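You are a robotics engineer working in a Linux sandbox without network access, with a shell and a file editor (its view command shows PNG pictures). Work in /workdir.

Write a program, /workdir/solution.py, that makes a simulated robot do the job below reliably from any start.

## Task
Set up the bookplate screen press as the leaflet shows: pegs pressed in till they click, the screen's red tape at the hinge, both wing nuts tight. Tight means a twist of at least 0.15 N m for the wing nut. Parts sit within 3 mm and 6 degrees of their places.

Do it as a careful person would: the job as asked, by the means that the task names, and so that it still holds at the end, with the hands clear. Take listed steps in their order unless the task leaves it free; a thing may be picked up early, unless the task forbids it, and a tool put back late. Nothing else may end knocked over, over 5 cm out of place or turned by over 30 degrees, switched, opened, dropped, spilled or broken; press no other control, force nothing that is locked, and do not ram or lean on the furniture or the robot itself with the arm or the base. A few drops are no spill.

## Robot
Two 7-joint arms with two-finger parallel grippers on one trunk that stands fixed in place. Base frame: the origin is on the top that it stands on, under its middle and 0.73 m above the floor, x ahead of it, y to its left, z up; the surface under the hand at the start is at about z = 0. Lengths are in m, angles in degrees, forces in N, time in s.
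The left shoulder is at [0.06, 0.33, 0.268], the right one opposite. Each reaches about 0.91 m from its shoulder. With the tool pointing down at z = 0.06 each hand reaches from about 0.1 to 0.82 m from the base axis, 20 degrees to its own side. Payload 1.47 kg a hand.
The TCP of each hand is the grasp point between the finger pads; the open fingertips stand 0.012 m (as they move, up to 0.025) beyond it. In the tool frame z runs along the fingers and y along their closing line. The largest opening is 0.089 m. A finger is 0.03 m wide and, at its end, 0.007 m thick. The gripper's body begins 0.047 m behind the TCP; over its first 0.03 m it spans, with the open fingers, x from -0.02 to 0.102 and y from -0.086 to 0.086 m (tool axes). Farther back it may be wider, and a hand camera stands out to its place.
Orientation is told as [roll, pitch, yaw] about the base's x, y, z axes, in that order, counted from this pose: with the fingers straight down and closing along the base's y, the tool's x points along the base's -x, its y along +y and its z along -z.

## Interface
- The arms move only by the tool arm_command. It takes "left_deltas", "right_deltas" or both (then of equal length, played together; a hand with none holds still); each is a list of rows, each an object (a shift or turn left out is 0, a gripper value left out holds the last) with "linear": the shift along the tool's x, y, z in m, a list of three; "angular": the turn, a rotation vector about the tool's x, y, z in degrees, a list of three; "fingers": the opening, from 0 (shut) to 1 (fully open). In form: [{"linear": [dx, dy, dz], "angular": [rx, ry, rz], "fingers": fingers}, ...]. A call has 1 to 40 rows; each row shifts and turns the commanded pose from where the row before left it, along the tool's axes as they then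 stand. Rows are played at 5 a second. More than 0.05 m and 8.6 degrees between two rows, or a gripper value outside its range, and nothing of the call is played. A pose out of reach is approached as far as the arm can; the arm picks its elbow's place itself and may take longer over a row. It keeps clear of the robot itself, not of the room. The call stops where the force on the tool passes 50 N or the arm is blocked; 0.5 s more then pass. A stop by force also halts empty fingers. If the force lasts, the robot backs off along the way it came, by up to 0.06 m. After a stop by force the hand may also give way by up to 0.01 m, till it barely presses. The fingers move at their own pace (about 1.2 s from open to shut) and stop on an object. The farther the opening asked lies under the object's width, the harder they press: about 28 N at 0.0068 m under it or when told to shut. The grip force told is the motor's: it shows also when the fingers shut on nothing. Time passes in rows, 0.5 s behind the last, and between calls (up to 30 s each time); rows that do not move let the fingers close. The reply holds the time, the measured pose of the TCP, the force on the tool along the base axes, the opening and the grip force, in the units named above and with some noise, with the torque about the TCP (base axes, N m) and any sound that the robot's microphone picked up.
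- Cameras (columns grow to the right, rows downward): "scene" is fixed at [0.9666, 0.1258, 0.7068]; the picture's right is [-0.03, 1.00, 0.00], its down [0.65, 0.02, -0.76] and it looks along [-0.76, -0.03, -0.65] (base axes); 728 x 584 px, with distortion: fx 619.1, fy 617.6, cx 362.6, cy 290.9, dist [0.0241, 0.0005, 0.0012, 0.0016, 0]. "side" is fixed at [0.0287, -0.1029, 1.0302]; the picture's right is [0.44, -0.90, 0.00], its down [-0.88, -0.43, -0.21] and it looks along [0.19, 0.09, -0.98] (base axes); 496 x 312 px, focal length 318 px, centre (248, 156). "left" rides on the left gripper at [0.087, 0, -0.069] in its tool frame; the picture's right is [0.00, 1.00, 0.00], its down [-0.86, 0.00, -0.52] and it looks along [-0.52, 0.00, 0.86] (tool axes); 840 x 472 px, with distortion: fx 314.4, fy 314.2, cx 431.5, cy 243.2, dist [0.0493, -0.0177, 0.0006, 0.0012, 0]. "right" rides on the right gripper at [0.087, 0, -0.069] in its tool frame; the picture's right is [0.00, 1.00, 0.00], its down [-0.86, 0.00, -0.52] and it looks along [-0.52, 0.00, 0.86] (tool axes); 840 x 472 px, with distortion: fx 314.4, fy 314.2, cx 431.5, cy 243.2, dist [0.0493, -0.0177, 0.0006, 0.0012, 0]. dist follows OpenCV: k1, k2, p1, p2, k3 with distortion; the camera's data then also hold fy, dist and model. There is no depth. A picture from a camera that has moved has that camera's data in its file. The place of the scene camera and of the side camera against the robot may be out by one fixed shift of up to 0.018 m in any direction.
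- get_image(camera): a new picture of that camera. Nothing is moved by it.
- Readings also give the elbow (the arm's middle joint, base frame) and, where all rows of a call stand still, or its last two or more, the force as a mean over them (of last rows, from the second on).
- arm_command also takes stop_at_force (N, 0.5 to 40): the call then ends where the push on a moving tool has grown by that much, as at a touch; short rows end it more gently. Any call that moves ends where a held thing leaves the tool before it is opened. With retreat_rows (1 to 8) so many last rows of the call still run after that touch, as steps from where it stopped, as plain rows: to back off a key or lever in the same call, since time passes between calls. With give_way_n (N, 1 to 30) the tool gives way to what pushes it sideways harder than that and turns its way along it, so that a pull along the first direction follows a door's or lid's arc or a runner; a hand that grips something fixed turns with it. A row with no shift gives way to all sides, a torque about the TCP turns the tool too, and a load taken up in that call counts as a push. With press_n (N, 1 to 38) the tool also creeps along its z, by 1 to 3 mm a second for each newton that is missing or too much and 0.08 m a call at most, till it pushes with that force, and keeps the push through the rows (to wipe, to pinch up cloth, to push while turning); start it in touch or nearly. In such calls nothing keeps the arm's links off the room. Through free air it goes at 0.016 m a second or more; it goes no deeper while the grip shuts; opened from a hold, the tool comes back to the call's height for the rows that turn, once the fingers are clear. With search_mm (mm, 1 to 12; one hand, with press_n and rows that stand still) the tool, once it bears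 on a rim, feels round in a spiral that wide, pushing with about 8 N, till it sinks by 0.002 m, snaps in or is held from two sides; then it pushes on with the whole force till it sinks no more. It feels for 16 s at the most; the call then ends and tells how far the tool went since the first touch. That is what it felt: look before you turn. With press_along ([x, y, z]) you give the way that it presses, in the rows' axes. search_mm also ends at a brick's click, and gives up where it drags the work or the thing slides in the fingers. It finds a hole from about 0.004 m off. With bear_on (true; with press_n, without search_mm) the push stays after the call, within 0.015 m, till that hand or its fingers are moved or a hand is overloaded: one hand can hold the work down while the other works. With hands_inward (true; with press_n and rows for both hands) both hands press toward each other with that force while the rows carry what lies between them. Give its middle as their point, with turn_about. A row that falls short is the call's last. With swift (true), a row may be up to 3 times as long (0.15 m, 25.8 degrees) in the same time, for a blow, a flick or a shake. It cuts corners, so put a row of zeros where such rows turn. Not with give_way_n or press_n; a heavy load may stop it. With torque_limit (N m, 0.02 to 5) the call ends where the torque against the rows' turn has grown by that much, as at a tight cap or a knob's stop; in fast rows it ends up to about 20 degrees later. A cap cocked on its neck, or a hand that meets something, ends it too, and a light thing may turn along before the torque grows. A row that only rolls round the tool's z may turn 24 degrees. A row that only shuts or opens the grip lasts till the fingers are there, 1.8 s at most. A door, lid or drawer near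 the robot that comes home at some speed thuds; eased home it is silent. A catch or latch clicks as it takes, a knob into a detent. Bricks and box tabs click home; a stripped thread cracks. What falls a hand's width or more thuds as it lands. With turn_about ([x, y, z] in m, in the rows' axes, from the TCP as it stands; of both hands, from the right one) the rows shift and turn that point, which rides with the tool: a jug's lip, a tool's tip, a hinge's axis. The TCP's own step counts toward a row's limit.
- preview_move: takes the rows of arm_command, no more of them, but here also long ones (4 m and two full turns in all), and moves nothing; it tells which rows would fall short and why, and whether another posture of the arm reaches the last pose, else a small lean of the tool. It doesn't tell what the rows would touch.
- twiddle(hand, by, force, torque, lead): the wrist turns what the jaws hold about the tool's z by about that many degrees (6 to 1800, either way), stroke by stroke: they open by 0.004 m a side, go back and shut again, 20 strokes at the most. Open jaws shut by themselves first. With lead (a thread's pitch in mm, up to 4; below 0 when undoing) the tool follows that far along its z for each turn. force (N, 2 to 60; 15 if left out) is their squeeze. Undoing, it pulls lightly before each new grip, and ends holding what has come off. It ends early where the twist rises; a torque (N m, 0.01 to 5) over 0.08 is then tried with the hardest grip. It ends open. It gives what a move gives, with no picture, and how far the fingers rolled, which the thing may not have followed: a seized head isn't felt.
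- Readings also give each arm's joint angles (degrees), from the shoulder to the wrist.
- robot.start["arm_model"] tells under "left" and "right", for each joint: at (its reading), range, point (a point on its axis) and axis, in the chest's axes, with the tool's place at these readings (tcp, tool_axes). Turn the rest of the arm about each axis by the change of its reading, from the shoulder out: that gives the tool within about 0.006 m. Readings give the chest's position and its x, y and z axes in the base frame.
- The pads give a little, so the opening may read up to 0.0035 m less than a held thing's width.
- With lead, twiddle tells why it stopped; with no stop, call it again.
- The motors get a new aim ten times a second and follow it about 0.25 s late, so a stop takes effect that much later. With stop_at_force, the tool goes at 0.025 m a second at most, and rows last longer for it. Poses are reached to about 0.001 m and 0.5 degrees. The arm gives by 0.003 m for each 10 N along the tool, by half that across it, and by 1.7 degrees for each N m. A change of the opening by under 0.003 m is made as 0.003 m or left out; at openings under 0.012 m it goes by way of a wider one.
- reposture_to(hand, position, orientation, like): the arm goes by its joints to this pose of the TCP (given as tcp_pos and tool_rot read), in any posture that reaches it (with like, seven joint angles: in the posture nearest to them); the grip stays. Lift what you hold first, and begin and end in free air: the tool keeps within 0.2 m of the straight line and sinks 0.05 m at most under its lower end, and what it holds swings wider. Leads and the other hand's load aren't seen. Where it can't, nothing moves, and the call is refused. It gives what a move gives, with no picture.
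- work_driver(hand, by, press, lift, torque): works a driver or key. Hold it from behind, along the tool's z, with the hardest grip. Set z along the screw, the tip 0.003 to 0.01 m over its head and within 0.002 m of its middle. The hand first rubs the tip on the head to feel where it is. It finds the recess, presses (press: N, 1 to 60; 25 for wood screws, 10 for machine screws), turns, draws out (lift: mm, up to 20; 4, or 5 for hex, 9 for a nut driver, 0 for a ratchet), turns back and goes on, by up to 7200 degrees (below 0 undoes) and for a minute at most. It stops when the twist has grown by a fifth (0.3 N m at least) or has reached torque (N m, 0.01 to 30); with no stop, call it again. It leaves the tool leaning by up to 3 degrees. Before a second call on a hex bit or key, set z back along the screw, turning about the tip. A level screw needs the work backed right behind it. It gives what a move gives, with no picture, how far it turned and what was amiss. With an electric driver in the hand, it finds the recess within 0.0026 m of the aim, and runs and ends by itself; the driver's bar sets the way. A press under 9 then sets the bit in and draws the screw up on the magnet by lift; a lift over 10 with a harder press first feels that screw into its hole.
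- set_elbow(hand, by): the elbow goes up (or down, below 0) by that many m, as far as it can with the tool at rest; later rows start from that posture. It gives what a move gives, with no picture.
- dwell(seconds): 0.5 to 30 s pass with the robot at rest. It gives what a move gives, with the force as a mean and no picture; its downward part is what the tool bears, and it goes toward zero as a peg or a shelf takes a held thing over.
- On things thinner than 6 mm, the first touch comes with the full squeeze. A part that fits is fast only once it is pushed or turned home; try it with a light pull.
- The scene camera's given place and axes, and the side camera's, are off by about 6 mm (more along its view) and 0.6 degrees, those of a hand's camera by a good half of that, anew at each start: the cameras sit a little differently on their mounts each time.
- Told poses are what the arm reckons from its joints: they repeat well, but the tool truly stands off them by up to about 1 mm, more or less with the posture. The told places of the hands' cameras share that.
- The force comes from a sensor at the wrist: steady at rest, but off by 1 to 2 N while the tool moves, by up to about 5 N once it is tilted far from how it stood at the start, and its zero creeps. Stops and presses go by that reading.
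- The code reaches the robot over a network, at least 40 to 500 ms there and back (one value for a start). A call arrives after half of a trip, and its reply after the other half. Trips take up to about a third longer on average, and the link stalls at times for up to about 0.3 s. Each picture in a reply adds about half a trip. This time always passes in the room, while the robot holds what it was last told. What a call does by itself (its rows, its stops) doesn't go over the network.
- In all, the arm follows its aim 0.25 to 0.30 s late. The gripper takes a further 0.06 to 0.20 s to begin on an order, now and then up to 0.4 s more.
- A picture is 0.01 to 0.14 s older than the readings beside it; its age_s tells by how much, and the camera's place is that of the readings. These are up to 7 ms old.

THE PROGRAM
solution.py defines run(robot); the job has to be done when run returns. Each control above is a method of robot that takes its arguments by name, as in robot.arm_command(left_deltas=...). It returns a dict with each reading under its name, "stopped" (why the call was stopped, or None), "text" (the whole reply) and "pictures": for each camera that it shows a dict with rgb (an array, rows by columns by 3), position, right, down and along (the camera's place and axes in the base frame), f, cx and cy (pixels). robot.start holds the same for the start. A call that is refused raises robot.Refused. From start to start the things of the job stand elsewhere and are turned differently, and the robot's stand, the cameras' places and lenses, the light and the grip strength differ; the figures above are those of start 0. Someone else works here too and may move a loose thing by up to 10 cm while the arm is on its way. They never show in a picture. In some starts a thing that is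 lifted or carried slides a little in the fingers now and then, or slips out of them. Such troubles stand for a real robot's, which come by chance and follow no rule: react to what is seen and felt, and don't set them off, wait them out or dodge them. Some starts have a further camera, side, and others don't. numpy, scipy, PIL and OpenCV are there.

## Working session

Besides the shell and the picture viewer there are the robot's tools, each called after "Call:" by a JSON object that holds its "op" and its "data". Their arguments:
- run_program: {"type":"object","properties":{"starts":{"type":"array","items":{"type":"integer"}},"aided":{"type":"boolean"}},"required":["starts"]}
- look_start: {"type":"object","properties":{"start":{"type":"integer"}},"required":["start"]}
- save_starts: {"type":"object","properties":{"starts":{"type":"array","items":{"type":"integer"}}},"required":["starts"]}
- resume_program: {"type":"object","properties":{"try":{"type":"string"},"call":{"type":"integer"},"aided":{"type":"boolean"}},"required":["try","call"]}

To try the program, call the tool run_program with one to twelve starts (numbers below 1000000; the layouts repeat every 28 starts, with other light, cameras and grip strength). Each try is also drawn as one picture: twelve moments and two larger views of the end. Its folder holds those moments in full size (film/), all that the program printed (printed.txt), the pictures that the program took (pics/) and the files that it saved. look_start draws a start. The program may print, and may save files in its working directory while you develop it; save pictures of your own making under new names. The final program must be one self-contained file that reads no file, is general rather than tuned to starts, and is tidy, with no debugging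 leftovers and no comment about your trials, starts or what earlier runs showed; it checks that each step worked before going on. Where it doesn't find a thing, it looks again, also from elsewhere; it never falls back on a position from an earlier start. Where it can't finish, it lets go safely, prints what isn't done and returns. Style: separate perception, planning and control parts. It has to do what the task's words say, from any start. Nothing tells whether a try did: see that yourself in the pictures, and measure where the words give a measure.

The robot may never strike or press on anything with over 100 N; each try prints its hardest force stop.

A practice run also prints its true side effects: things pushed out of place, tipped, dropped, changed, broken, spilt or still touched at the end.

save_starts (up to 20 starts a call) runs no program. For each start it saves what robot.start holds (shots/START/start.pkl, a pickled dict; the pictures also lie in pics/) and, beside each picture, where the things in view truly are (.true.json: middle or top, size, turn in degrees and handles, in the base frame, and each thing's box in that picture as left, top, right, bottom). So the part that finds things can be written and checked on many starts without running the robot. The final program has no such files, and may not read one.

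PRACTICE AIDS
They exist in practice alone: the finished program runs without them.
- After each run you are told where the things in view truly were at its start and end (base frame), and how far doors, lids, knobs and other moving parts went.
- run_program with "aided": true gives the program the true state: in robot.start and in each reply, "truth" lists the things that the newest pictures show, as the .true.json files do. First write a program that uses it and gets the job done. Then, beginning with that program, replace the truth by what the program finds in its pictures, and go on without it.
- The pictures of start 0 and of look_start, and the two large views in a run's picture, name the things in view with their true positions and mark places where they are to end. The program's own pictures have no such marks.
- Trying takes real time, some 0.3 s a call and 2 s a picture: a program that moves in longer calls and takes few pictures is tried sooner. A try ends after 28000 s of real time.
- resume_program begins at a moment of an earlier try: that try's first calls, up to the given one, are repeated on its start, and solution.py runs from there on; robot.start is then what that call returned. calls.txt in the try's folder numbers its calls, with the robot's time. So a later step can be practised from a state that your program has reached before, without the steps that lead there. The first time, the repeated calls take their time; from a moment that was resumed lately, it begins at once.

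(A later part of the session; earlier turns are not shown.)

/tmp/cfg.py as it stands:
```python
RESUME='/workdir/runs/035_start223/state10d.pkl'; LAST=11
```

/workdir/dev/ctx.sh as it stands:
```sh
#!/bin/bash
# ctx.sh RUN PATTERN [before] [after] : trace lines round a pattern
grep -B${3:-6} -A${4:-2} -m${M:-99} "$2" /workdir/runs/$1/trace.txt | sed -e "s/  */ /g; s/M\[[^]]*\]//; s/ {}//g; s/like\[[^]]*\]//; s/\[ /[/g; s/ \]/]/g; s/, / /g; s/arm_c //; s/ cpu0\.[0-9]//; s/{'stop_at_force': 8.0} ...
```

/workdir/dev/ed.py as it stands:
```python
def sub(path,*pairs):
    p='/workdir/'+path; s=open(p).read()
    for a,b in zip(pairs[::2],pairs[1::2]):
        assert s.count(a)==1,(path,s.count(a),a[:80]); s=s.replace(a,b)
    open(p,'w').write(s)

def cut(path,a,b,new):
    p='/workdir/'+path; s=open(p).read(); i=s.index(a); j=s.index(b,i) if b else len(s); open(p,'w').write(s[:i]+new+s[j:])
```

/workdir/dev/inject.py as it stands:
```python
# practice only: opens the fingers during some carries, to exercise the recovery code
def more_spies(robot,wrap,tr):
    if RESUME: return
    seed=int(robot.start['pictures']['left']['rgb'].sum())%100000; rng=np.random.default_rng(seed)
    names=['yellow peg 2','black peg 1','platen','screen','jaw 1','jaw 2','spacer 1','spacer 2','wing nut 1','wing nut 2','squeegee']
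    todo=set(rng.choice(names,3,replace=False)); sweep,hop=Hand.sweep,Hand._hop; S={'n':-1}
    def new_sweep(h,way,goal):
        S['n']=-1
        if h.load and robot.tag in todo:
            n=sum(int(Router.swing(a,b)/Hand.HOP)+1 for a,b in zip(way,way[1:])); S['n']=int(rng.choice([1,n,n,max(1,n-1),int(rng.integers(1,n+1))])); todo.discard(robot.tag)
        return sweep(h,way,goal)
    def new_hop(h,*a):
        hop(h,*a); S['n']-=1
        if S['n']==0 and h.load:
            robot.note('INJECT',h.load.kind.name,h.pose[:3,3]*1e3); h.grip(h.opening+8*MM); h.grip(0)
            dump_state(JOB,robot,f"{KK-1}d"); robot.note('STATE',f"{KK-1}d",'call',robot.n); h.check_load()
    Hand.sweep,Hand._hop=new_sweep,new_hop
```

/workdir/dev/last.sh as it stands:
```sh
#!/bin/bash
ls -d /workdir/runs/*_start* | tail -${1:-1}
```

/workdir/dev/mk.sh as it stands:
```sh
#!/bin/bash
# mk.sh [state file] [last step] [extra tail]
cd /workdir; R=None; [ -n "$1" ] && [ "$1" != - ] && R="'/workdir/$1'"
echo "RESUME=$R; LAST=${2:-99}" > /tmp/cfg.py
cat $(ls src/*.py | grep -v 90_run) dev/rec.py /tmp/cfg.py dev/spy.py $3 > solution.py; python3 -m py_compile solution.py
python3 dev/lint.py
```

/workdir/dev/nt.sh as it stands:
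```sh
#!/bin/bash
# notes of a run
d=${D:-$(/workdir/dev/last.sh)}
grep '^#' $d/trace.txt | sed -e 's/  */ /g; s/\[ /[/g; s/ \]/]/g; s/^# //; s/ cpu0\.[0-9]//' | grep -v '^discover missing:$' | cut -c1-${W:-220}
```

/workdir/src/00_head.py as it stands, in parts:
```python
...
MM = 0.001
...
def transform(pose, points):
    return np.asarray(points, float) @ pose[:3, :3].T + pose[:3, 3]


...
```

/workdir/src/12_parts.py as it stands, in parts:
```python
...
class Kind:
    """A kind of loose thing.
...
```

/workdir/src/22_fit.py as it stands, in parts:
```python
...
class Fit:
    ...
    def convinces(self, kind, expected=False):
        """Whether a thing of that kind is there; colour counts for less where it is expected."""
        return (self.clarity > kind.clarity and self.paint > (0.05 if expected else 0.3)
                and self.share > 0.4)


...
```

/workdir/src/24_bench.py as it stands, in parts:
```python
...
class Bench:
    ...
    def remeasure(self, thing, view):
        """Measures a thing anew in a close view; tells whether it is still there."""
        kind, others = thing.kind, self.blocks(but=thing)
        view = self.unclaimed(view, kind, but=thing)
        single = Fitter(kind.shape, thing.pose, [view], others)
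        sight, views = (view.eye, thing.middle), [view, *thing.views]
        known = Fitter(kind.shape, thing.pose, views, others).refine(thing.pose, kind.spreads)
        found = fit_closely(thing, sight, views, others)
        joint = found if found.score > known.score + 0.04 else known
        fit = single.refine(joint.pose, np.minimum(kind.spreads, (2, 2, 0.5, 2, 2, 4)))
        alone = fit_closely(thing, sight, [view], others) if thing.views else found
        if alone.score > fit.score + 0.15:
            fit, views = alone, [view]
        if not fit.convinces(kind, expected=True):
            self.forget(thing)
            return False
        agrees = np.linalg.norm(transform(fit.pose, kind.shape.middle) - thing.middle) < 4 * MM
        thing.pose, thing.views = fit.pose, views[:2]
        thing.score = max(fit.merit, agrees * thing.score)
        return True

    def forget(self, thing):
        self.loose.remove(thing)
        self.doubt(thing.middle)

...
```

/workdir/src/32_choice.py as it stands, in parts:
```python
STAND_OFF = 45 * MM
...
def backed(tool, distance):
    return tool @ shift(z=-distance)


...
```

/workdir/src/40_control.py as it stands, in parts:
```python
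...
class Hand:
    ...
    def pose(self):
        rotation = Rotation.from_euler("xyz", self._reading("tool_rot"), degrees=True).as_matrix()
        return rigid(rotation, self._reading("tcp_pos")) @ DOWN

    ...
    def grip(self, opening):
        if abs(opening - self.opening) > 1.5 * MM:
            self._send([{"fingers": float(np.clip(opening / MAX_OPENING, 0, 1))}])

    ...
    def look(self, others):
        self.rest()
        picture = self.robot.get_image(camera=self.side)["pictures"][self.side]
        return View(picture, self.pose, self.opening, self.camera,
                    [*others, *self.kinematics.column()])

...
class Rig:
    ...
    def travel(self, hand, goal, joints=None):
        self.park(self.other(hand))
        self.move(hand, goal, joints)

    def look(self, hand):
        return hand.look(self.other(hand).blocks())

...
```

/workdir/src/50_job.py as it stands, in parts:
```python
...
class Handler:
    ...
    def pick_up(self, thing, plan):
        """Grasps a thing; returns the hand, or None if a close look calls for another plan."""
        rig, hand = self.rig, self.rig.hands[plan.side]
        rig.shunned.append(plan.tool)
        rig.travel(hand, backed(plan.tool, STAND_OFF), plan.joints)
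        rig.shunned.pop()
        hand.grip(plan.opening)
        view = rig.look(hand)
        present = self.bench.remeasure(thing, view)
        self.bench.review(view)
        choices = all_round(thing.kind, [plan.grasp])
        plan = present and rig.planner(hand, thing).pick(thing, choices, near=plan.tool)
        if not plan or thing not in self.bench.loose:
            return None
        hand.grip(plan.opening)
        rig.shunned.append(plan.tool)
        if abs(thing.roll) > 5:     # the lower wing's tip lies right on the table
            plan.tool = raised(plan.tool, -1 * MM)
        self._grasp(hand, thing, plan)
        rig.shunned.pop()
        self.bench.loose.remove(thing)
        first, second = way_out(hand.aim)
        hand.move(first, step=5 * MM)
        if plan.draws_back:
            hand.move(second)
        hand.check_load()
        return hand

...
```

View /tmp/o.png

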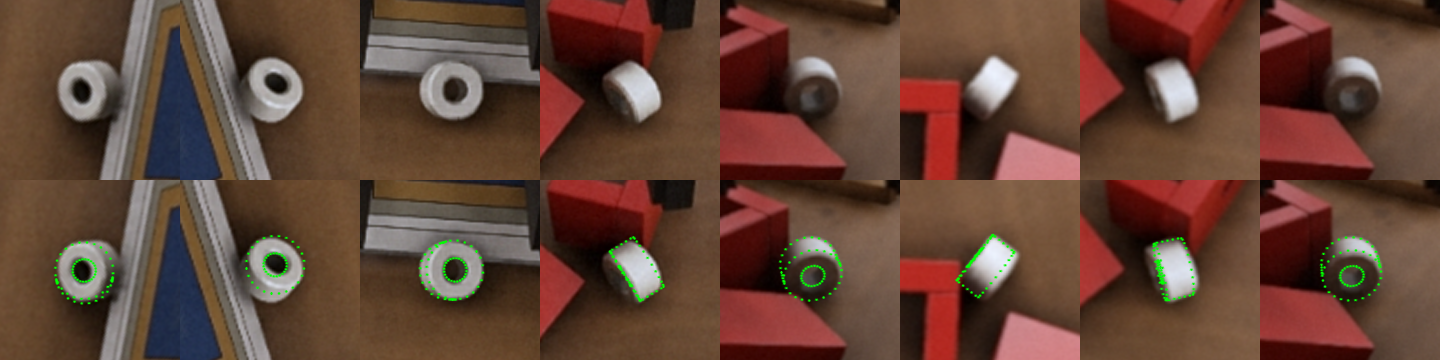

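```bash
cd /workdir && export OMP_NUM_THREADS=1 && M=1 W=190 dev/ctx.sh 037_start223 'force on' 6 1;  grep -n "stopped" runs/037_start223/trace.txt | cut -c1-60,150-300 | head; cat > /tmp/e7.py <<'E'
exec(open('/workdir/dev/ed.py').read())
sub('src/24_bench.py','''        if not fit.convinces(kind, expected=True):
            self.forget(thing)
            return False
        agrees = np.linalg.norm(transform(fit.pose, kind.shape.middle) - thing.middle) < 4 * MM
''','''        agrees = np.linalg.norm(transform(fit.pose, kind.shape.middle) - thing.middle) < 4 * MM
        lenient = replace(kind, clarity=min(kind.clarity, 0.45))
        if not fit.convinces(lenient if agrees and thing.sure else kind, expected=True):
            self.forget(thing)
            return False
''')
sub('src/50_job.py','''        rig.travel(hand, backed(plan.tool, STAND_OFF), plan.joints)
        rig.shunned.pop()
        hand.grip(plan.opening)
        view = rig.look(hand)
        present = self.bench.remeasure(thing, view)
''','''        rig.travel(hand, backed(plan.tool, STAND_OFF), plan.joints)
        hand.grip(plan.opening)
        view = rig.look(hand)
        if present := self.bench.remeasure(thing, view):
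            rig.shunned.pop()
''')
E
python3 /tmp/e7.py
```

```text
(no output)
```

```bash
cd /workdir && ls runs/037_start223/ && grep -n -i "stop" runs/037_start223/calls.txt | grep -v stop_at_force | cut -c1-200 | head -5; grep -n -i "stop" runs/035_start223/calls.txt | grep -v stop_at_force | cut -c1-200 | head -5; diff <(head -743 runs/037_start223/calls.txt) <(head -743 runs/035_start223/calls.txt) | head -6 | cut -c1-200
```

```text
calls.txt
film
film.png
log00.pkl
log01.pkl
pics
printed.txt
solution.py
trace.txt
286,408c286,408
< 286 481.1 s arm_command
< 287 484.3 s arm_command
< 288 485.5 s arm_command
< 289 486.7 s arm_command
< 290 490.7 s reposture_to
```

```bash
cd /workdir && paste <(sed -n '283,290p;405,412p' runs/037_start223/calls.txt) <(sed -n '283,290p;405,412p' runs/035_start223/calls.txt) | cut -c1-200; grep -n "^28[3-8] " runs/035_start223/trace.txt | cut -c1-170
```

```text
283 473.0 s get_image	283 473.0 s get_image
284 477.5 s reposture_to	284 477.5 s reposture_to
285 479.4 s reposture_to	285 479.4 s reposture_to
286 481.1 s arm_command	286 481.5 s arm_command
287 484.3 s arm_command	287 484.7 s arm_command
288 485.5 s arm_command	288 488.8 s arm_command
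289 486.7 s arm_command	289 489.9 s arm_command
290 490.7 s reposture_to	290 493.9 s reposture_to
405 673.3 s arm_command	405 674.0 s arm_command
406 674.8 s arm_command	406 675.2 s arm_command
407 676.1 s reposture_to	407 676.6 s reposture_to
408 678.8 s reposture_to	408 678.6 s reposture_to
409 680.6 s reposture_to	409 680.6 s reposture_to
410 682.2 s arm_command	410 682.2 s arm_command
411 684.4 s arm_command	411 684.4 s arm_command
412 686.3 s arm_command	412 686.3 s arm_command
371:283 PIC l #32
378:284 477.5 repos l 0 {} p[215.8  87.9 142.2] r[1.1, -22.0, 135.1] F[-0.3, 0.2, 1.3] M[-0.08, -0.1, 0.02] like[ 53 -10   1 141   5  71   7] w22.7/0.1 q[ 51 -10   3 142 
379:285 479.4 repos l 0 {} p[ 95.  -66.2 130.2] r[-0.1, -30.1, 120.4] F[-0.8, 0.2, 1.2] M[-0.11, -0.13, -0.01] like[ 79  16   0 113  10  80  15] w22.7/0.0 q[ 77  16   2 1
380:287 481.5 arm_c l 8 {} p[ 95.8 -66.1 104.4] r[0.0, -30.0, 120.5] F[-0.5, 0.3, 1.0] M[-0.09, -0.09, 0.0]  w22.7/0.1 q[ 77  18   3 115   9  76  16] {'left hand out of r
382:288 484.7 arm_c l 9 {'stop_at_force': 8.0} p[106.6 -85.8 143.7] r[0.1, -30.0, 120.5] F[-0.3, 0.0, 0.8] M[-0.04, -0.06, 0.0]  w22.7/0.0 q[ 58  20  22 107   3  83  20] 
```

```bash
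cd /workdir && cp -r src old/src_ctx9a && dev/mk.sh - 99 dev/inject.py
df -h /workdir | tail -1; du -sh runs
```

```text
undefined self in top
undefined points in top
undefined enters in top
undefined leaves in top
no attribute part.tolist 2013
/dev/vda        252G  5.9G   76G   8% /
4.3G	runs
```

Call:
{"op": "run_program", "data": {"starts": [224,225,226,227,228,229,230,231,232,233,234,235], "aided": true}}

```text
start 224: the program ran to its end; ended at 1620 s after 1112 calls; force stops 0; side effects: none; picture: runs/038_start224/film.png
truly, at the start (base frame, m): teal platen middle [0.218, 0.487, 0.006], turned -98.0 degrees; bookplate screen middle [0.411, 0.359, 0.01], turned -90.0 degrees; red clamp jaw middle [0.102, 0.18, 0.005], turned -146.0 degrees; white spacer middle [0.499, -0.184, 0.005], turned -28.0 degrees; red clamp jaw middle [0.19, 0.162, 0.005], turned -69.0 degrees; white spacer middle [0.194, 0.081, 0.005], turned 175.0 degrees; small squeegee middle [0.384, -0.07, 0.026], turned -94.0 degrees; yellow register peg middle [0.302, -0.05, 0.016], turned -95.0 degrees; yellow register peg middle [0.298, -0.093, 0.016], turned -95.0 degrees; yellow register peg middle [0.172, -0.217, 0.007], turned -94.0 degrees; black rest peg middle [0.254, -0.067, 0.016], turned -95.0 degrees; black rest peg middle [0.136, -0.044, 0.008], turned 10.0 degrees; wing nut middle [0.483, -0.033, 0.01], turned -74.0 degrees; wing nut middle [0.405, -0.156, 0.007], turned -163.0 degrees; hinge bar middle [0.427, 0.13, 0.034], turned to -0.0 degrees (shut 0.0, open 70.0); screen press board middle [0.356, 0.12, 0.02], turned -90.0 degrees
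truly, at the end (base frame, m): teal platen middle [0.335, 0.13, 0.026], turned 90.0 degrees; bookplate screen middle [0.334, 0.131, 0.045], turned -90.0 degrees; red clamp jaw middle [0.42, 0.077, 0.048], turned -93.0 degrees; white spacer middle [0.424, 0.185, 0.067], turned -43.0 degrees; red clamp jaw middle [0.42, 0.186, 0.049], turned -90.0 degrees; white spacer middle [0.425, 0.076, 0.067], turned -174.0 degrees; small squeegee middle [0.324, 0.02, 0.052], turned -90.0 degrees; black rest peg middle [0.269, 0.198, 0.023], turned -95.0 degrees; black rest peg middle [0.27, 0.062, 0.022], turned 106.0 degrees; wing nut middle [0.425, 0.186, 0.082], turned 59.0 degrees; wing nut middle [0.425, 0.076, 0.081], turned -41.0 degrees; jaw rest middle [0.257, 0.35, 0.013], turned -90.0 degrees
truly, parts that move: hinge bar turns from 0 (shut) to 70 (open) degrees: -0 at the start, -0 to 0.4 on the way, 0.4 at the end
The yellow peg slipped out of the fingers over its place.
yellow peg 3: the fingers did not close on the yellow peg
wing nut 2: the wing nut slipped out of the fingers
wing nut 2: the right hand did not reach its goal
squeegee: the squeegee slipped out of the fingers
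real 1999s cpu 128s

start 225: the program ran to its end; ended at 1592 s after 1101 calls; force stops 0; side effects: none; picture: runs/038_start225/film.png
truly, at the start (base frame, m): teal platen middle [0.153, 0.223, 0.006], turned 94.0 degrees; bookplate screen middle [0.422, 0.391, 0.01], turned 7.0 degrees; red clamp jaw middle [0.128, 0.414, 0.005], turned -113.0 degrees; white spacer middle [0.206, -0.181, 0.005], turned 143.0 degrees; red clamp jaw middle [0.126, 0.026, 0.005], turned 31.0 degrees; white spacer middle [0.231, -0.076, 0.005], turned 1.0 degrees; small squeegee middle [0.448, -0.324, 0.026], turned 97.0 degrees; yellow register peg middle [0.345, -0.085, 0.016], turned -89.0 degrees; yellow register peg middle [0.128, -0.116, 0.007], turned -27.0 degrees; yellow register peg middle [0.346, -0.173, 0.016], turned -89.0 degrees; black rest peg middle [0.182, 0.014, 0.008], turned 13.0 degrees; black rest peg middle [0.077, -0.062, 0.008], turned -28.0 degrees; wing nut middle [0.446, -0.142, 0.007], turned -128.0 degrees; wing nut middle [0.527, -0.17, 0.007], turned 68.0 degrees; hinge bar middle [0.427, 0.08, 0.034], turned to -0.0 degrees (shut 0.0, open 70.0); leaflet middle [0.629, 0.08, 0.133], turned -90.0 degrees
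truly, at the end (base frame, m): teal platen middle [0.335, 0.08, 0.026], turned 90.0 degrees; bookplate screen middle [0.335, 0.08, 0.044], turned -90.0 degrees; red clamp jaw middle [0.42, 0.025, 0.048], turned -90.0 degrees; white spacer middle [0.425, 0.134, 0.067], turned 129.0 degrees; red clamp jaw middle [0.42, 0.134, 0.048], turned -90.0 degrees; white spacer middle [0.424, 0.025, 0.067], turned -74.0 degrees; small squeegee middle [0.325, -0.03, 0.046], turned 90.0 degrees; black rest peg middle [0.27, 0.148, 0.022], turned 136.0 degrees; wing nut middle [0.425, 0.135, 0.081], turned 41.0 degrees; wing nut middle [0.425, 0.025, 0.081], turned 39.0 degrees; jaw rest middle [0.257, 0.3, 0.013], turned -90.0 degrees
truly, parts that move: hinge bar turns from 0 (shut) to 70 (open) degrees: -0 at the start, -0 to 0.2 on the way, 0.1 at the end
yellow peg 2: the yellow peg slipped out of the fingers
The platen slipped out of the fingers over its place.
squeegee: the squeegee slipped out of the fingers
real 1971s cpu 96s

start 226: the program ran to its end; ended at 1483 s after 1081 calls; force stops 0; side effects: none; picture: runs/038_start226/film.png
truly, at the start (base frame, m): teal platen middle [0.307, 0.589, 0.006], turned 16.0 degrees; bookplate screen middle [0.415, 0.41, 0.01], turned -88.0 degrees; red clamp jaw middle [0.181, 0.604, 0.005], turned 167.0 degrees; white spacer middle [0.446, -0.175, 0.005], turned -97.0 degrees; red clamp jaw middle [0.168, 0.339, 0.005], turned -102.0 degrees; white spacer middle [0.197, 0.262, 0.005], turned 112.0 degrees; small squeegee middle [0.589, -0.116, 0.026], turned -35.0 degrees; yellow register peg middle [0.396, -0.01, 0.007], turned -163.0 degrees; yellow register peg middle [0.309, -0.041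, 0.016], turned -91.0 degrees; yellow register peg middle [0.308, -0.085, 0.016], turned -91.0 degrees; black rest peg middle [0.263, -0.018, 0.016], turned -91.0 degrees; black rest peg middle [0.109, -0.026, 0.008], turned 164.0 degrees; wing nut middle [0.464, 0.002, 0.007], turned -164.0 degrees; wing nut middle [0.408, -0.101, 0.007], turned 38.0 degrees; hinge bar middle [0.427, 0.18, 0.034], turned to -0.0 degrees (shut 0.0, open 70.0); screen press board middle [0.356, 0.17, 0.02], turned -90.0 degrees
truly, at the end (base frame, m): teal platen middle [0.335, 0.18, 0.026], turned -90.0 degrees; bookplate screen middle [0.334, 0.181, 0.045], turned -91.0 degrees; red clamp jaw middle [0.42, 0.236, 0.048], turned -93.0 degrees; white spacer middle [0.425, 0.235, 0.067], turned 50.0 degrees; red clamp jaw middle [0.419, 0.125, 0.048], turned -92.0 degrees; small squeegee middle [0.325, 0.07, 0.046], turned -90.0 degrees; black rest peg middle [0.27, 0.248, 0.022], turned -88.0 degrees; black rest peg middle [0.27, 0.112, 0.023], turned -177.0 degrees; wing nut middle [0.425, 0.125, 0.081], turned 35.0 degrees; wing nut middle [0.425, 0.235, 0.081], turned -151.0 degrees; jaw rest middle [0.257, 0.4, 0.013], turned -90.0 degrees
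truly, parts that move: hinge bar turns from 0 (shut) to 70 (open) degrees: -0 at the start, -0 to 0.3 on the way, 0.3 at the end
black peg 2: the left hand did not reach its goal
black peg 2: the left hand did not reach its goal
black peg 2: the left hand did not reach its goal
black peg 2: the left hand did not reach its goal
The screen slipped out of the fingers over its place.
jaw 1: the jaw slipped out of the fingers
jaw 2: the jaw slipped out of the fingers
real 1937s cpu 96s

start 227: the program ran to its end; ended at 1496 s after 1124 calls; force stops 0; side effects: none; picture: runs/038_start227/film.png
truly, at the start (base frame, m): teal platen middle [0.223, 0.561, 0.006], turned -179.0 degrees; bookplate screen middle [0.376, 0.47, 0.01], turned -81.0 degrees; red clamp jaw middle [0.1, 0.154, 0.005], turned 88.0 degrees; white spacer middle [0.429, -0.045, 0.005], turned -2.0 degrees; red clamp jaw middle [0.202, 0.34, 0.02], turned 67.0 degrees; small squeegee middle [0.165, -0.145, 0.026], turned -16.0 degrees; yellow register peg middle [0.279, 0.0, 0.016], turned -93.0 degrees; yellow register peg middle [0.277, -0.044, 0.016], turned -93.0 degrees; yellow register peg middle [0.274, -0.087, 0.016], turned -93.0 degrees; black rest peg middle [0.06, 0.068, 0.008], turned 33.0 degrees; black rest peg middle [0.177, -0.037, 0.008], turned -75.0 degrees; wing nut middle [0.385, 0.008, 0.007], turned -13.0 degrees; wing nut middle [0.417, -0.116, 0.007], turned 112.0 degrees; leaflet middle [0.571, 0.143, 0.133], turned -91.0 degrees; hinge bar middle [0.377, 0.18, 0.034], turned to -0.0 degrees (shut 0.0, open 70.0); jaw rest middle [0.227, 0.384, 0.013], turned -98.0 degrees
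truly, at the end (base frame, m): teal platen middle [0.285, 0.18, 0.026], turned -90.0 degrees; bookplate screen middle [0.284, 0.18, 0.045], turned -90.0 degrees; red clamp jaw middle [0.369, 0.236, 0.048], turned -94.0 degrees; white spacer middle [0.374, 0.126, 0.067], turned -35.0 degrees; red clamp jaw middle [0.369, 0.126, 0.048], turned -94.0 degrees; white spacer middle [0.374, 0.235, 0.067], turned -133.0 degrees; small squeegee middle [0.275, 0.07, 0.046], turned -91.0 degrees; black rest peg middle [0.22, 0.112, 0.023], turned 168.0 degrees; wing nut middle [0.375, 0.235, 0.081], turned -146.0 degrees; wing nut middle [0.375, 0.125, 0.081], turned 26.0 degrees; jaw rest middle [0.227, 0.384, 0.013], turned -98.0 degrees; screen press board middle [0.306, 0.17, 0.02], turned -90.0 degrees; hinge bar middle [0.376, 0.18, 0.034], turned to 0.4 degrees (shut 0.0, open 70.0)
truly, parts that move: hinge bar turns from 0 (shut) to 70 (open) degrees: -0 at the start, -0 to 0.5 on the way, 0.4 at the end
The platen slipped out of the fingers over its place.
spacer 1: the spacer slipped out of the fingers
wing nut 1: the fingers did not close on the wing nut
wing nut 2: the wing nut slipped out of the fingers
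real 2049s cpu 95s

start 228: the program ran to its end; ended at 1743 s after 1230 calls; force stops 0; side effects: none; picture: runs/038_start228/film.png
truly, at the start (base frame, m): teal platen middle [0.175, 0.209, 0.006], turned 88.0 degrees; bookplate screen middle [0.402, 0.042, 0.01], turned 173.0 degrees; red clamp jaw middle [0.282, 0.245, 0.005], turned -153.0 degrees; white spacer middle [0.399, -0.506, 0.005], turned 164.0 degrees; red clamp jaw middle [0.128, -0.188, 0.005], turned 101.0 degrees; white spacer middle [0.192, -0.403, 0.005], turned -11.0 degrees; small squeegee middle [0.19, -0.493, 0.008], turned 142.0 degrees; yellow register peg middle [0.308, -0.342, 0.016], turned -88.0 degrees; yellow register peg middle [0.31, -0.386, 0.016], turned -88.0 degrees; yellow register peg middle [0.432, -0.463, 0.007], turned 163.0 degrees; black rest peg middle [0.263, -0.366, 0.016], turned -88.0 degrees; black rest peg middle [0.265, -0.41, 0.016], turned -88.0 degrees; wing nut middle [0.466, -0.416, 0.007], turned -146.0 degrees; wing nut middle [0.631, -0.382, 0.007], turned -13.0 degrees; leaflet middle [0.621, -0.122, 0.133], turned -89.0 degrees; hinge bar middle [0.427, -0.17, 0.034], turned to -0.0 degrees (shut 0.0, open 70.0)
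truly, at the end (base frame, m): teal platen middle [0.334, -0.17, 0.026], turned -90.0 degrees; bookplate screen middle [0.333, -0.17, 0.045], turned -90.0 degrees; red clamp jaw middle [0.419, -0.115, 0.049], turned -91.0 degrees; white spacer middle [0.425, -0.115, 0.067], turned -44.0 degrees; red clamp jaw middle [0.419, -0.224, 0.048], turned -93.0 degrees; white spacer middle [0.425, -0.225, 0.067], turned -30.0 degrees; small squeegee middle [0.324, -0.28, 0.046], turned -90.0 degrees; wing nut middle [0.425, -0.115, 0.082], turned 64.0 degrees; wing nut middle [0.425, -0.225, 0.081], turned -98.0 degrees; peg rack middle [0.302, -0.41, 0.011], turned -88.0 degrees; screen press board middle [0.355, -0.18, 0.02], turned -90.0 degrees
truly, parts that move: hinge bar turns from 0 (shut) to 70 (open) degrees: -0 at the start, -0 to 0.4 on the way, 0.4 at the end
platen: the platen slipped out of the fingers
jaw 1: the jaw slipped out of the fingers
jaw 2: the jaw slipped out of the fingers
wing nut 2: the wing nut slipped out of the fingers
squeegee: the right hand was stopped (right hand): the held thing left the tool; the commanded pose is now the measured one
real 2402s cpu 214s

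start 229: the program ran to its end; ended at 1064 s after 694 calls; force stops 0; side effects: none; picture: runs/038_start229/film.png
truly, at the start (base frame, m): teal platen middle [0.196, 0.444, 0.006], turned 127.0 degrees; bookplate screen middle [0.4, 0.254, 0.01], turned -99.0 degrees; red clamp jaw middle [0.224, 0.228, 0.02], turned -134.0 degrees; white spacer middle [0.504, 0.055, 0.005], turned 8.0 degrees; red clamp jaw middle [0.191, -0.021, 0.005], turned -39.0 degrees; white spacer middle [0.501, 0.017, 0.005], turned 141.0 degrees; small squeegee middle [0.124, -0.201, 0.026], turned -52.0 degrees; yellow register peg middle [0.35, -0.179, 0.016], turned -92.0 degrees; yellow register peg middle [0.349, -0.223, 0.016], turned -92.0 degrees; yellow register peg middle [0.347, -0.267, 0.016], turned -92.0 degrees; black rest peg middle [0.225, -0.182, 0.008], turned 23.0 degrees; black rest peg middle [0.302, -0.243, 0.016], turned -92.0 degrees; wing nut middle [0.446, -0.153, 0.007], turned -114.0 degrees; wing nut middle [0.495, -0.248, 0.007], turned -90.0 degrees; peg rack middle [0.34, -0.246, 0.011], turned -92.0 degrees; hinge bar middle [0.427, 0.03, 0.034], turned to -0.0 degrees (shut 0.0, open 70.0)
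truly, at the end (base frame, m): teal platen middle [0.335, 0.029, 0.026], turned -90.0 degrees; bookplate screen middle [0.335, 0.029, 0.045], turned -90.0 degrees; red clamp jaw middle [0.421, 0.085, 0.048], turned -90.0 degrees; white spacer middle [0.425, -0.025, 0.067], turned -5.0 degrees; red clamp jaw middle [0.42, -0.025, 0.048], turned -90.0 degrees; white spacer middle [0.424, 0.085, 0.067], turned -37.0 degrees; small squeegee middle [0.124, -0.201, 0.026], turned -52.0 degrees; black rest peg middle [0.27, -0.038, 0.022], turned 13.0 degrees; black rest peg middle [0.27, 0.098, 0.022], turned -93.0 degrees; wing nut middle [0.446, -0.153, 0.007], turned -114.0 degrees; wing nut middle [0.311, -0.016, 0.042], turned 130.0 degrees; jaw rest middle [0.225, 0.22, 0.013], turned -95.0 degrees; peg rack middle [0.34, -0.246, 0.011], turned -92.0 degrees
truly, parts that move: hinge bar turns from 0 (shut) to 70 (open) degrees: -0 at the start, -0 to -0 on the way, -0 at the end
jaw 2: the jaw slipped out of the fingers
The spacer slipped out of the fingers over its place.
wing nut 1: the wing nut slipped out of the fingers
wing nut 1: no hand can bring the wing nut from where it lies to its place
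wing nut 1: no hand can bring the wing nut from where it lies to its place
wing nut 1: no hand can bring the wing nut from where it lies to its place
wing nut 1: no hand can bring the wing nut from where it lies to its place
wing nut 1: no hand can bring the wing nut from where it lies to its place
wing nut 1: no hand can bring the wing nut from where it lies to its place
wing nut 1: no hand can bring the wing nut from where it lies to its place
wing nut 1: no hand can bring the wing nut from where it lies to its place
wing nut 1: no hand can bring the wing nut from where it lies to its place
wing nut 1: no hand can bring the wing nut from where it lies to its place
wing nut 1: no hand can bring the wing nut from where it lies to its place
GAVE UP wing nut 1
real 1213s cpu 202s

start 230: the program ran to its end; ended at 1846 s after 1088 calls; force stops 0; side effects: none; picture: runs/038_start230/film.png
truly, at the start (base frame, m): teal platen middle [0.088, 0.19, 0.006], turned -83.0 degrees; bookplate screen middle [0.418, 0.102, 0.01], turned -99.0 degrees; red clamp jaw middle [0.161, -0.001, 0.005], turned 147.0 degrees; white spacer middle [0.259, -0.578, 0.005], turned -134.0 degrees; red clamp jaw middle [0.276, 0.119, 0.008], turned -66.0 degrees; white spacer middle [0.15, -0.133, 0.005], turned -167.0 degrees; small squeegee middle [0.422, -0.477, 0.026], turned 141.0 degrees; yellow register peg middle [0.279, -0.338, 0.016], turned -85.0 degrees; yellow register peg middle [0.399, -0.378, 0.007], turned -52.0 degrees; yellow register peg middle [0.287, -0.425, 0.016], turned -85.0 degrees; black rest peg middle [0.235, -0.363, 0.016], turned -85.0 degrees; black rest peg middle [0.239, -0.407, 0.016], turned -85.0 degrees; wing nut middle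 [0.449, -0.367, 0.007], turned -1.0 degrees; wing nut middle [0.53, -0.432, 0.007], turned -1.0 degrees; hinge bar middle [0.427, -0.17, 0.034], turned to -0.0 degrees (shut 0.0, open 70.0); screen press board middle [0.356, -0.18, 0.02], turned -90.0 degrees
truly, at the end (base frame, m): teal platen middle [0.335, -0.17, 0.026], turned -91.0 degrees; bookplate screen middle [0.335, -0.17, 0.044], turned -90.0 degrees; red clamp jaw middle [0.419, -0.114, 0.048], turned -92.0 degrees; white spacer middle [0.424, -0.114, 0.067], turned -38.0 degrees; red clamp jaw middle [0.419, -0.224, 0.048], turned -93.0 degrees; white spacer middle [0.425, -0.225, 0.067], turned 46.0 degrees; small squeegee middle [0.325, -0.28, 0.046], turned -90.0 degrees; wing nut middle [0.425, -0.225, 0.081], turned -44.0 degrees; wing nut middle [0.425, -0.115, 0.081], turned -106.0 degrees; peg rack middle [0.277, -0.406, 0.011], turned -85.0 degrees; screen press board middle [0.356, -0.18, 0.02], turned -90.0 degrees
truly, parts that move: hinge bar turns from 0 (shut) to 70 (open) degrees: -0 at the start, -0 to 0.3 on the way, 0.2 at the end
The black peg slipped out of the fingers over its place.
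black peg 1: the black peg is not in its place
jaw 1: the jaw slipped out of the fingers
spacer 1: the spacer slipped out of the fingers
real 2350s cpu 112s

start 231: the program ran to its end; ended at 1905 s after 1118 calls; force stops 0; side effects: none; picture: runs/038_start231/film.png
truly, at the start (base frame, m): teal platen middle [0.121, 0.514, 0.006], turned -60.0 degrees; bookplate screen middle [0.405, 0.432, 0.01], turned 96.0 degrees; red clamp jaw middle [0.385, 0.272, 0.005], turned 75.0 degrees; white spacer middle [0.473, -0.024, 0.005], turned -95.0 degrees; red clamp jaw middle [0.147, 0.268, 0.005], turned 17.0 degrees; white spacer middle [0.6, -0.122, 0.005], turned 106.0 degrees; small squeegee middle [0.467, -0.181, 0.026], turned -110.0 degrees; yellow register peg middle [0.326, -0.051, 0.016], turned -91.0 degrees; yellow register peg middle [0.325, -0.095, 0.016], turned -91.0 degrees; yellow register peg middle [0.325, -0.139, 0.016], turned -91.0 degrees; black rest peg middle [0.145, -0.079, 0.008], turned 175.0 degrees; black rest peg middle [0.196, -0.012, 0.008], turned 166.0 degrees; wing nut middle [0.449, -0.064, 0.01], turned -88.0 degrees; wing nut middle [0.521, -0.12, 0.007], turned 60.0 degrees; peg rack middle [0.317, -0.119, 0.011], turned -91.0 degrees; hinge bar middle [0.427, 0.13, 0.034], turned to -0.0 degrees (shut 0.0, open 70.0)
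truly, at the end (base frame, m): teal platen middle [0.335, 0.129, 0.026], turned 90.0 degrees; bookplate screen middle [0.333, 0.129, 0.044], turned -89.0 degrees; red clamp jaw middle [0.419, 0.185, 0.048], turned -91.0 degrees; white spacer middle [0.424, 0.185, 0.067], turned -69.0 degrees; red clamp jaw middle [0.419, 0.075, 0.048], turned -92.0 degrees; white spacer middle [0.423, 0.075, 0.067], turned -164.0 degrees; small squeegee middle [0.323, 0.02, 0.046], turned 90.0 degrees; yellow register peg middle [0.334, 0.184, 0.022], turned 178.0 degrees; yellow register peg middle [0.371, 0.105, 0.022], turned 91.0 degrees; yellow register peg middle [0.371, 0.155, 0.022], turned 85.0 degrees; black rest peg middle [0.269, 0.062, 0.022], turned 97.0 degrees; black rest peg middle [0.269, 0.198, 0.022], turned 134.0 degrees; wing nut middle [0.424, 0.185, 0.081], turned 6.0 degrees; wing nut middle [0.424, 0.075, 0.081], turned 39.0 degrees; jaw rest middle [0.257, 0.35, 0.013], turned -90.0 degrees
truly, parts that move: hinge bar turns from 0 (shut) to 70 (open) degrees: -0 at the start, -0 to 0.2 on the way, 0.1 at the end
black peg 2: the black peg is not in its place
black peg 2: the black peg slipped out of the fingers
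The screen slipped out of the fingers over its place.
The spacer slipped out of the fingers over its place.
squeegee: the squeegee slipped out of the fingers
real 2306s cpu 107s

start 232: the program ran to its end; ended at 926 s after 620 calls; force stops 0; side effects: none; picture: runs/038_start232/film.png
truly, at the start (base frame, m): teal platen middle [0.279, 0.604, 0.006], turned -22.0 degrees; bookplate screen middle [0.375, 0.398, 0.01], turned -84.0 degrees; red clamp jaw middle [0.101, 0.57, 0.005], turned -38.0 degrees; white spacer middle [0.401, -0.197, 0.005], turned -93.0 degrees; red clamp jaw middle [0.249, 0.325, 0.005], turned 110.0 degrees; white spacer middle [0.458, 0.204, 0.005], turned -78.0 degrees; small squeegee middle [0.081, -0.015, 0.026], turned 11.0 degrees; yellow register peg middle [0.306, -0.006, 0.016], turned -105.0 degrees; yellow register peg middle [0.295, -0.048, 0.016], turned -105.0 degrees; yellow register peg middle [0.19, -0.216, 0.007], turned -164.0 degrees; black rest peg middle [0.256, -0.015, 0.016], turned -105.0 degrees; black rest peg middle [0.15, -0.118, 0.008], turned -81.0 degrees; wing nut middle [0.442, 0.014, 0.007], turned -165.0 degrees; wing nut middle [0.405, -0.068, 0.007], turned -80.0 degrees; hinge bar middle [0.377, 0.18, 0.034], turned to -0.0 degrees (shut 0.0, open 70.0); leaflet middle [0.583, 0.154, 0.133], turned -89.0 degrees
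truly, at the end (base frame, m): teal platen middle [0.285, 0.179, 0.026], turned -90.0 degrees; bookplate screen middle [0.284, 0.18, 0.044], turned -90.0 degrees; red clamp jaw middle [0.101, 0.57, 0.005], turned -38.0 degrees; white spacer middle [0.401, -0.197, 0.005], turned -93.0 degrees; red clamp jaw middle [0.37, 0.235, 0.048], turned -90.0 degrees; white spacer middle [0.455, -0.143, 0.005], turned 101.0 degrees; small squeegee middle [0.081, -0.015, 0.026], turned 11.0 degrees; black rest peg middle [0.22, 0.112, 0.022], turned 138.0 degrees; wing nut middle [0.442, 0.014, 0.007], turned -165.0 degrees; wing nut middle [0.405, -0.068, 0.007], turned -80.0 degrees; jaw rest middle [0.207, 0.4, 0.013], turned -90.0 degrees; screen press board middle [0.306, 0.17, 0.02], turned -90.0 degrees; hinge bar middle [0.377, 0.18, 0.034], turned to -0.0 degrees (shut 0.0, open 70.0)
truly, parts that move: hinge bar turns from 0 (shut) to 70 (open) degrees: -0 at the start, -0 to -0 on the way, -0 at the end
jaw 1: the jaw slipped out of the fingers
jaw 1: no hand can bring the jaw from where it lies to its place
jaw 1: no hand can bring the jaw from where it lies to its place
jaw 1: no hand can bring the jaw from where it lies to its place
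jaw 1: no hand can bring the jaw from where it lies to its place
jaw 1: no hand can bring the jaw from where it lies to its place
jaw 1: no hand can bring the jaw from where it lies to its place
jaw 1: no hand can bring the jaw from where it lies to its place
jaw 1: no hand can bring the jaw from where it lies to its place
jaw 1: no hand can bring the jaw from where it lies to its place
jaw 1: no hand can bring the jaw from where it lies to its place
jaw 1: no hand can bring the jaw from where it lies to its place
GAVE UP jaw 1
real 1010s cpu 117s

start 233: the program ran to its end; ended at 1602 s after 1140 calls; force stops 0; side effects: none; picture: runs/038_start233/film.png
truly, at the start (base frame, m): teal platen middle [0.209, 0.547, 0.006], turned -170.0 degrees; bookplate screen middle [0.385, 0.385, 0.01], turned -95.0 degrees; red clamp jaw middle [0.09, 0.211, 0.005], turned 35.0 degrees; white spacer middle [0.374, -0.274, 0.005], turned -43.0 degrees; red clamp jaw middle [0.182, 0.116, 0.005], turned -111.0 degrees; white spacer middle [0.545, -0.191, 0.005], turned -61.0 degrees; small squeegee middle [0.176, -0.15, 0.026], turned 0.0 degrees; yellow register peg middle [0.305, -0.059, 0.016], turned -90.0 degrees; yellow register peg middle [0.408, -0.114, 0.007], turned 143.0 degrees; yellow register peg middle [0.466, -0.159, 0.007], turned 4.0 degrees; black rest peg middle [0.259, -0.081, 0.016], turned -90.0 degrees; black rest peg middle [0.259, -0.125, 0.016], turned -90.0 degrees; wing nut middle [0.439, -0.047, 0.007], turned -42.0 degrees; wing nut middle [0.591, -0.106, 0.007], turned -63.0 degrees; hinge bar middle [0.427, 0.13, 0.034], turned to -0.0 degrees (shut 0.0, open 70.0); leaflet middle [0.609, 0.153, 0.133], turned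 -91.0 degrees
truly, at the end (base frame, m): teal platen middle [0.335, 0.129, 0.026], turned 90.0 degrees; bookplate screen middle [0.334, 0.131, 0.045], turned -90.0 degrees; red clamp jaw middle [0.42, 0.075, 0.048], turned -91.0 degrees; white spacer middle [0.425, 0.075, 0.067], turned 3.0 degrees; red clamp jaw middle [0.42, 0.185, 0.048], turned -92.0 degrees; white spacer middle [0.425, 0.185, 0.067], turned -50.0 degrees; small squeegee middle [0.325, 0.02, 0.046], turned -90.0 degrees; wing nut middle [0.425, 0.185, 0.081], turned 34.0 degrees; wing nut middle [0.425, 0.075, 0.081], turned 27.0 degrees; jaw rest middle [0.257, 0.35, 0.013], turned -90.0 degrees
truly, parts that move: hinge bar turns from 0 (shut) to 70 (open) degrees: -0 at the start, -0 to 0.3 on the way, 0.2 at the end
screen: the screen slipped out of the fingers
The spacer slipped out of the fingers over its place.
spacer 1: the spacer is not in its place
wing nut 1: the wing nut slipped out of the fingers
squeegee: the squeegee slipped out of the fingers
real 2101s cpu 106s

start 234: the program ran to its end; ended at 2799 s after 2087 calls; force stops 0; side effects: none; picture: runs/038_start234/film.png
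truly, at the start (base frame, m): teal platen middle [0.196, 0.561, 0.006], turned -146.0 degrees; bookplate screen middle [0.366, 0.444, 0.01], turned -89.0 degrees; red clamp jaw middle [0.13, 0.422, 0.005], turned -25.0 degrees; white spacer middle [0.255, -0.192, 0.005], turned 132.0 degrees; red clamp jaw middle [0.15, 0.25, 0.005], turned 165.0 degrees; white spacer middle [0.361, -0.123, 0.005], turned -159.0 degrees; small squeegee middle [0.305, -0.252, 0.026], turned -8.0 degrees; yellow register peg middle [0.281, -0.01, 0.007], turned 76.0 degrees; yellow register peg middle [0.299, -0.066, 0.007], turned 9.0 degrees; yellow register peg middle [0.289, -0.107, 0.007], turned 62.0 degrees; black rest peg middle [0.114, -0.042, 0.016], turned -85.0 degrees; black rest peg middle [0.117, -0.086, 0.016], turned -85.0 degrees; wing nut middle [0.403, -0.02, 0.007], turned 67.0 degrees; wing nut middle [0.466, -0.09, 0.007], turned -98.0 degrees; hinge bar middle [0.377, 0.18, 0.034], turned to -0.0 degrees (shut 0.0, open 70.0); leaflet middle [0.571, 0.201, 0.133], turned -92.0 degrees
truly, at the end (base frame, m): teal platen middle [0.282, 0.177, 0.034], turned 95.0 degrees; bookplate screen middle [0.28, 0.174, 0.05], turned -86.0 degrees; red clamp jaw middle [0.371, 0.234, 0.05], turned -94.0 degrees; white spacer middle [0.375, 0.123, 0.068], turned 153.0 degrees; red clamp jaw middle [0.368, 0.124, 0.05], turned -95.0 degrees; white spacer middle [0.376, 0.234, 0.068], turned -40.0 degrees; small squeegee middle [0.386, -0.198, 0.026], turned -8.0 degrees; yellow register peg middle [0.284, 0.232, 0.022], turned -88.0 degrees; yellow register peg middle [0.321, 0.203, 0.022], turned 180.0 degrees; yellow register peg middle [0.321, 0.153, 0.022], turned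 2.0 degrees; black rest peg middle [0.219, 0.111, 0.022], turned -85.0 degrees; black rest peg middle [0.22, 0.247, 0.023], turned -111.0 degrees; wing nut middle [0.376, 0.123, 0.083], turned -122.0 degrees; wing nut middle [0.377, 0.233, 0.083], turned -57.0 degrees; jaw rest middle [0.207, 0.4, 0.013], turned -90.0 degrees; screen press board middle [0.305, 0.168, 0.02], turned -90.0 degrees
truly, parts that move: hinge bar turns from 0 (shut) to 70 (open) degrees: -0 at the start, -0 to 2.8 on the way, 2.8 at the end
The platen slipped out of the fingers over its place.
The screen slipped out of the fingers over its place.
jaw 1: the jaw did not go into its place
jaw 1: the jaw did not go into its place
spacer 2: no hand can bring the spacer from where it lies to its place
wing nut 2: the wing nut is not tight, 5.6 mm above its seat
wing nut 2: the wing nut did not show clearly
wing nut 2: the wing nut did not show clearly
wing nut 2: the wing nut did not show clearly
wing nut 2: the wing nut did not show clearly
wing nut 2: the wing nut did not show clearly
wing nut 2: the wing nut did not show clearly
wing nut 2: the wing nut did not show clearly
wing nut 2: the wing nut did not show clearly
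wing nut 2: the wing nut did not show clearly
wing nut 2: the wing nut did not show clearly
wing nut 2: the wing nut did not show clearly
GAVE UP wing nut 2
real 3596s cpu 120s

start 235: the program ran to its end; ended at 1411 s after 890 calls; force stops 0; side effects: none; picture: runs/038_start235/film.png
truly, at the start (base frame, m): teal platen middle [0.191, 0.398, 0.006], turned -72.0 degrees; bookplate screen middle [0.406, 0.353, 0.01], turned 67.0 degrees; red clamp jaw middle [0.094, 0.206, 0.005], turned -45.0 degrees; white spacer middle [0.485, -0.363, 0.005], turned 100.0 degrees; red clamp jaw middle [0.126, 0.128, 0.005], turned 56.0 degrees; white spacer middle [0.194, -0.094, 0.005], turned 42.0 degrees; small squeegee middle [0.501, -0.088, 0.026], turned 8.0 degrees; yellow register peg middle [0.369, -0.175, 0.016], turned -109.0 degrees; yellow register peg middle [0.354, -0.216, 0.016], turned -109.0 degrees; yellow register peg middle [0.34, -0.258, 0.016], turned -109.0 degrees; black rest peg middle [0.1, -0.156, 0.008], turned 60.0 degrees; black rest peg middle [0.303, -0.222, 0.016], turned -109.0 degrees; wing nut middle [0.477, -0.178, 0.01], turned -91.0 degrees; wing nut middle [0.459, -0.267, 0.007], turned 116.0 degrees; hinge bar middle [0.427, 0.03, 0.034], turned to -0.0 degrees (shut 0.0, open 70.0); peg rack middle [0.339, -0.236, 0.011], turned -109.0 degrees
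truly, at the end (base frame, m): teal platen middle [0.335, 0.03, 0.026], turned 90.0 degrees; bookplate screen middle [0.335, 0.031, 0.045], turned -90.0 degrees; red clamp jaw middle [0.42, -0.024, 0.049], turned -91.0 degrees; white spacer middle [0.425, -0.025, 0.067], turned -137.0 degrees; red clamp jaw middle [0.419, 0.086, 0.049], turned -93.0 degrees; white spacer middle [0.425, 0.086, 0.067], turned -132.0 degrees; small squeegee middle [0.325, -0.08, 0.046], turned -90.0 degrees; yellow register peg middle [0.371, 0.005, 0.022], turned 72.0 degrees; yellow register peg middle [0.371, 0.055, 0.022], turned 73.0 degrees; yellow register peg middle [0.334, 0.084, 0.023], turned 165.0 degrees; black rest peg middle [0.27, -0.038, 0.023], turned -152.0 degrees; black rest peg middle [0.269, 0.098, 0.023], turned 160.0 degrees; wing nut middle [0.425, -0.025, 0.082], turned 4.0 degrees; wing nut middle [0.425, 0.085, 0.082], turned -170.0 degrees; jaw rest middle [0.257, 0.25, 0.013], turned -90.0 degrees; peg rack middle [0.339, -0.236, 0.011], turned -109.0 degrees
truly, parts that move: hinge bar turns from 0 (shut) to 70 (open) degrees: -0 at the start, -0 to 0.5 on the way, 0.4 at the end
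The jaw slipped out of the fingers over its place.
spacer 1: the spacer slipped out of the fingers
The squeegee slipped out of the fingers over its place.
real 1810s cpu 70s
```

```bash
cd /workdir && D=runs/038_start224 W=150 dev/nt.sh | grep -v '^route\|^measure_board' | tail -12; echo; D=runs/038_start234 W=150 dev/nt.sh | grep -v '^route' | sed -n '/STEP 6/,/STATE 7 /p' | grep -A4 INJECT; echo; D=runs/038_start232 W=150 dev/nt.sh | grep -v '^route' | grep -A7 "INJECT jaw"; echo;  D=runs/038_start229 W=150 dev/nt.sh | grep -v '^route' | grep -A8 "INJECT wing"
```

```text
PICK squeegee [335.5 -64.8 26.1] left cost0.0 slant2 open30
forget squeegee [335.5 -64.8 26.1]
remeasure squeegee False [0. 0. 0.][0. 0. 0.] sc0.87>0.87 TRUE d[11.5 -84.8 -25.9] y-90.0 t9
discover missing:squeegee cpu1.7
discover squeegee[326. 17. 47.]1.00 missing: cpu2.8
PICK squeegee [326.1 16.8 47.5] left cost0.0 slant6 open30
remeasure squeegee True [0.7 5.7 1.7][3.9 -0.5 -2.4] sc1.00>1.16 TRUE d[2.5 0.9 -3.2] y-90.0 t9
fit_load squeegee v1 (False,) [-0.3 0.1 0.6][0.1 0.9 -0.2] TRUE d[1.9 0.3 -3.] y-90.0 t6
lower limit5.0 above6.7 off[0.4 -0.2] F[-0.1 0.7 6.2] click0
lower limit12.0 above2.7 off[2.1 0.3] F[-0.1 -0.3 14.2] click0
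inspect squeegee True [0.2 -0.1 0.][-0.1 0.4 -0.6] TRUE d[1.2 0.5 -6.] y-90.0 t9
STATE 14 call 1109

INJECT platen [285.5 178.5 71.8]
STATE 5d call 404
PRINT The platen slipped out of the fingers over its place.
measure_board [-0.5 0.4 -0.2][0. -0. 0.1] [407.3 179.7 -0.2] h-0.2 s0.0 e0.71
inspect platen True [-0.8 0.1 0.][0.3 -0.9 1.4] TRUE d[1.4 0.2 -5.] y94.0 t6
--
INJECT screen [284.7 105.3 82.6]
STATE 6d call 427
PRINT The screen slipped out of the fingers over its place.
measure_board [0.6 -0.2 -0.2][0. 0. -0.] [407.9 179.5 -0.2] h-0.2 s0.0 e0.83
inspect screen False [0. 0. 0.][0. 0. 0.] TRUE d[4.3 -3. -5.] y-87.0 t3

INJECT jaw [376.4 235.5 220.4]
STATE 7d call 494
PRINT jaw 1: the jaw slipped out of the fingers
discover jaw[371. 235. 53.]1.16 missing: cpu5.0
PICK jaw [370.8 234.7 52.5] right cost0.0 slant1 open38
remeasure jaw True [-0.9 1.1 -3.2][-1.3 -0.8 0.4] sc1.16>1.29 TRUE d[-0.1 0.7 1.3] y-90.0 t0 cpu1.9
PICK spacer [457.9 205.2 4.6] right cost0.1 slant0 open30
remeasure spacer True [-0. 0.2 0.2][0.1 -0.1 1.1] sc1.30>1.30 TRUE d[-0.1 1.5 -0.2] y-78.0 t0

INJECT wing nut [324.5 -13.3 120.1]
STATE 11d call 598
PRINT wing nut 1: the wing nut slipped out of the fingers
discover wing nut[311. -15. 42.]1.07 missing: cpu10.6
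forget wing nut [310.6 -15.3 41.6]
PRINT wing nut 1: no hand can bring the wing nut from where it lies to its place
discover wing nut[311. -15. 42.]1.07 missing: cpu9.1
forget wing nut [310.7 -15.2 41.5]
PRINT wing nut 1: no hand can bring the wing nut from where it lies to its place
```

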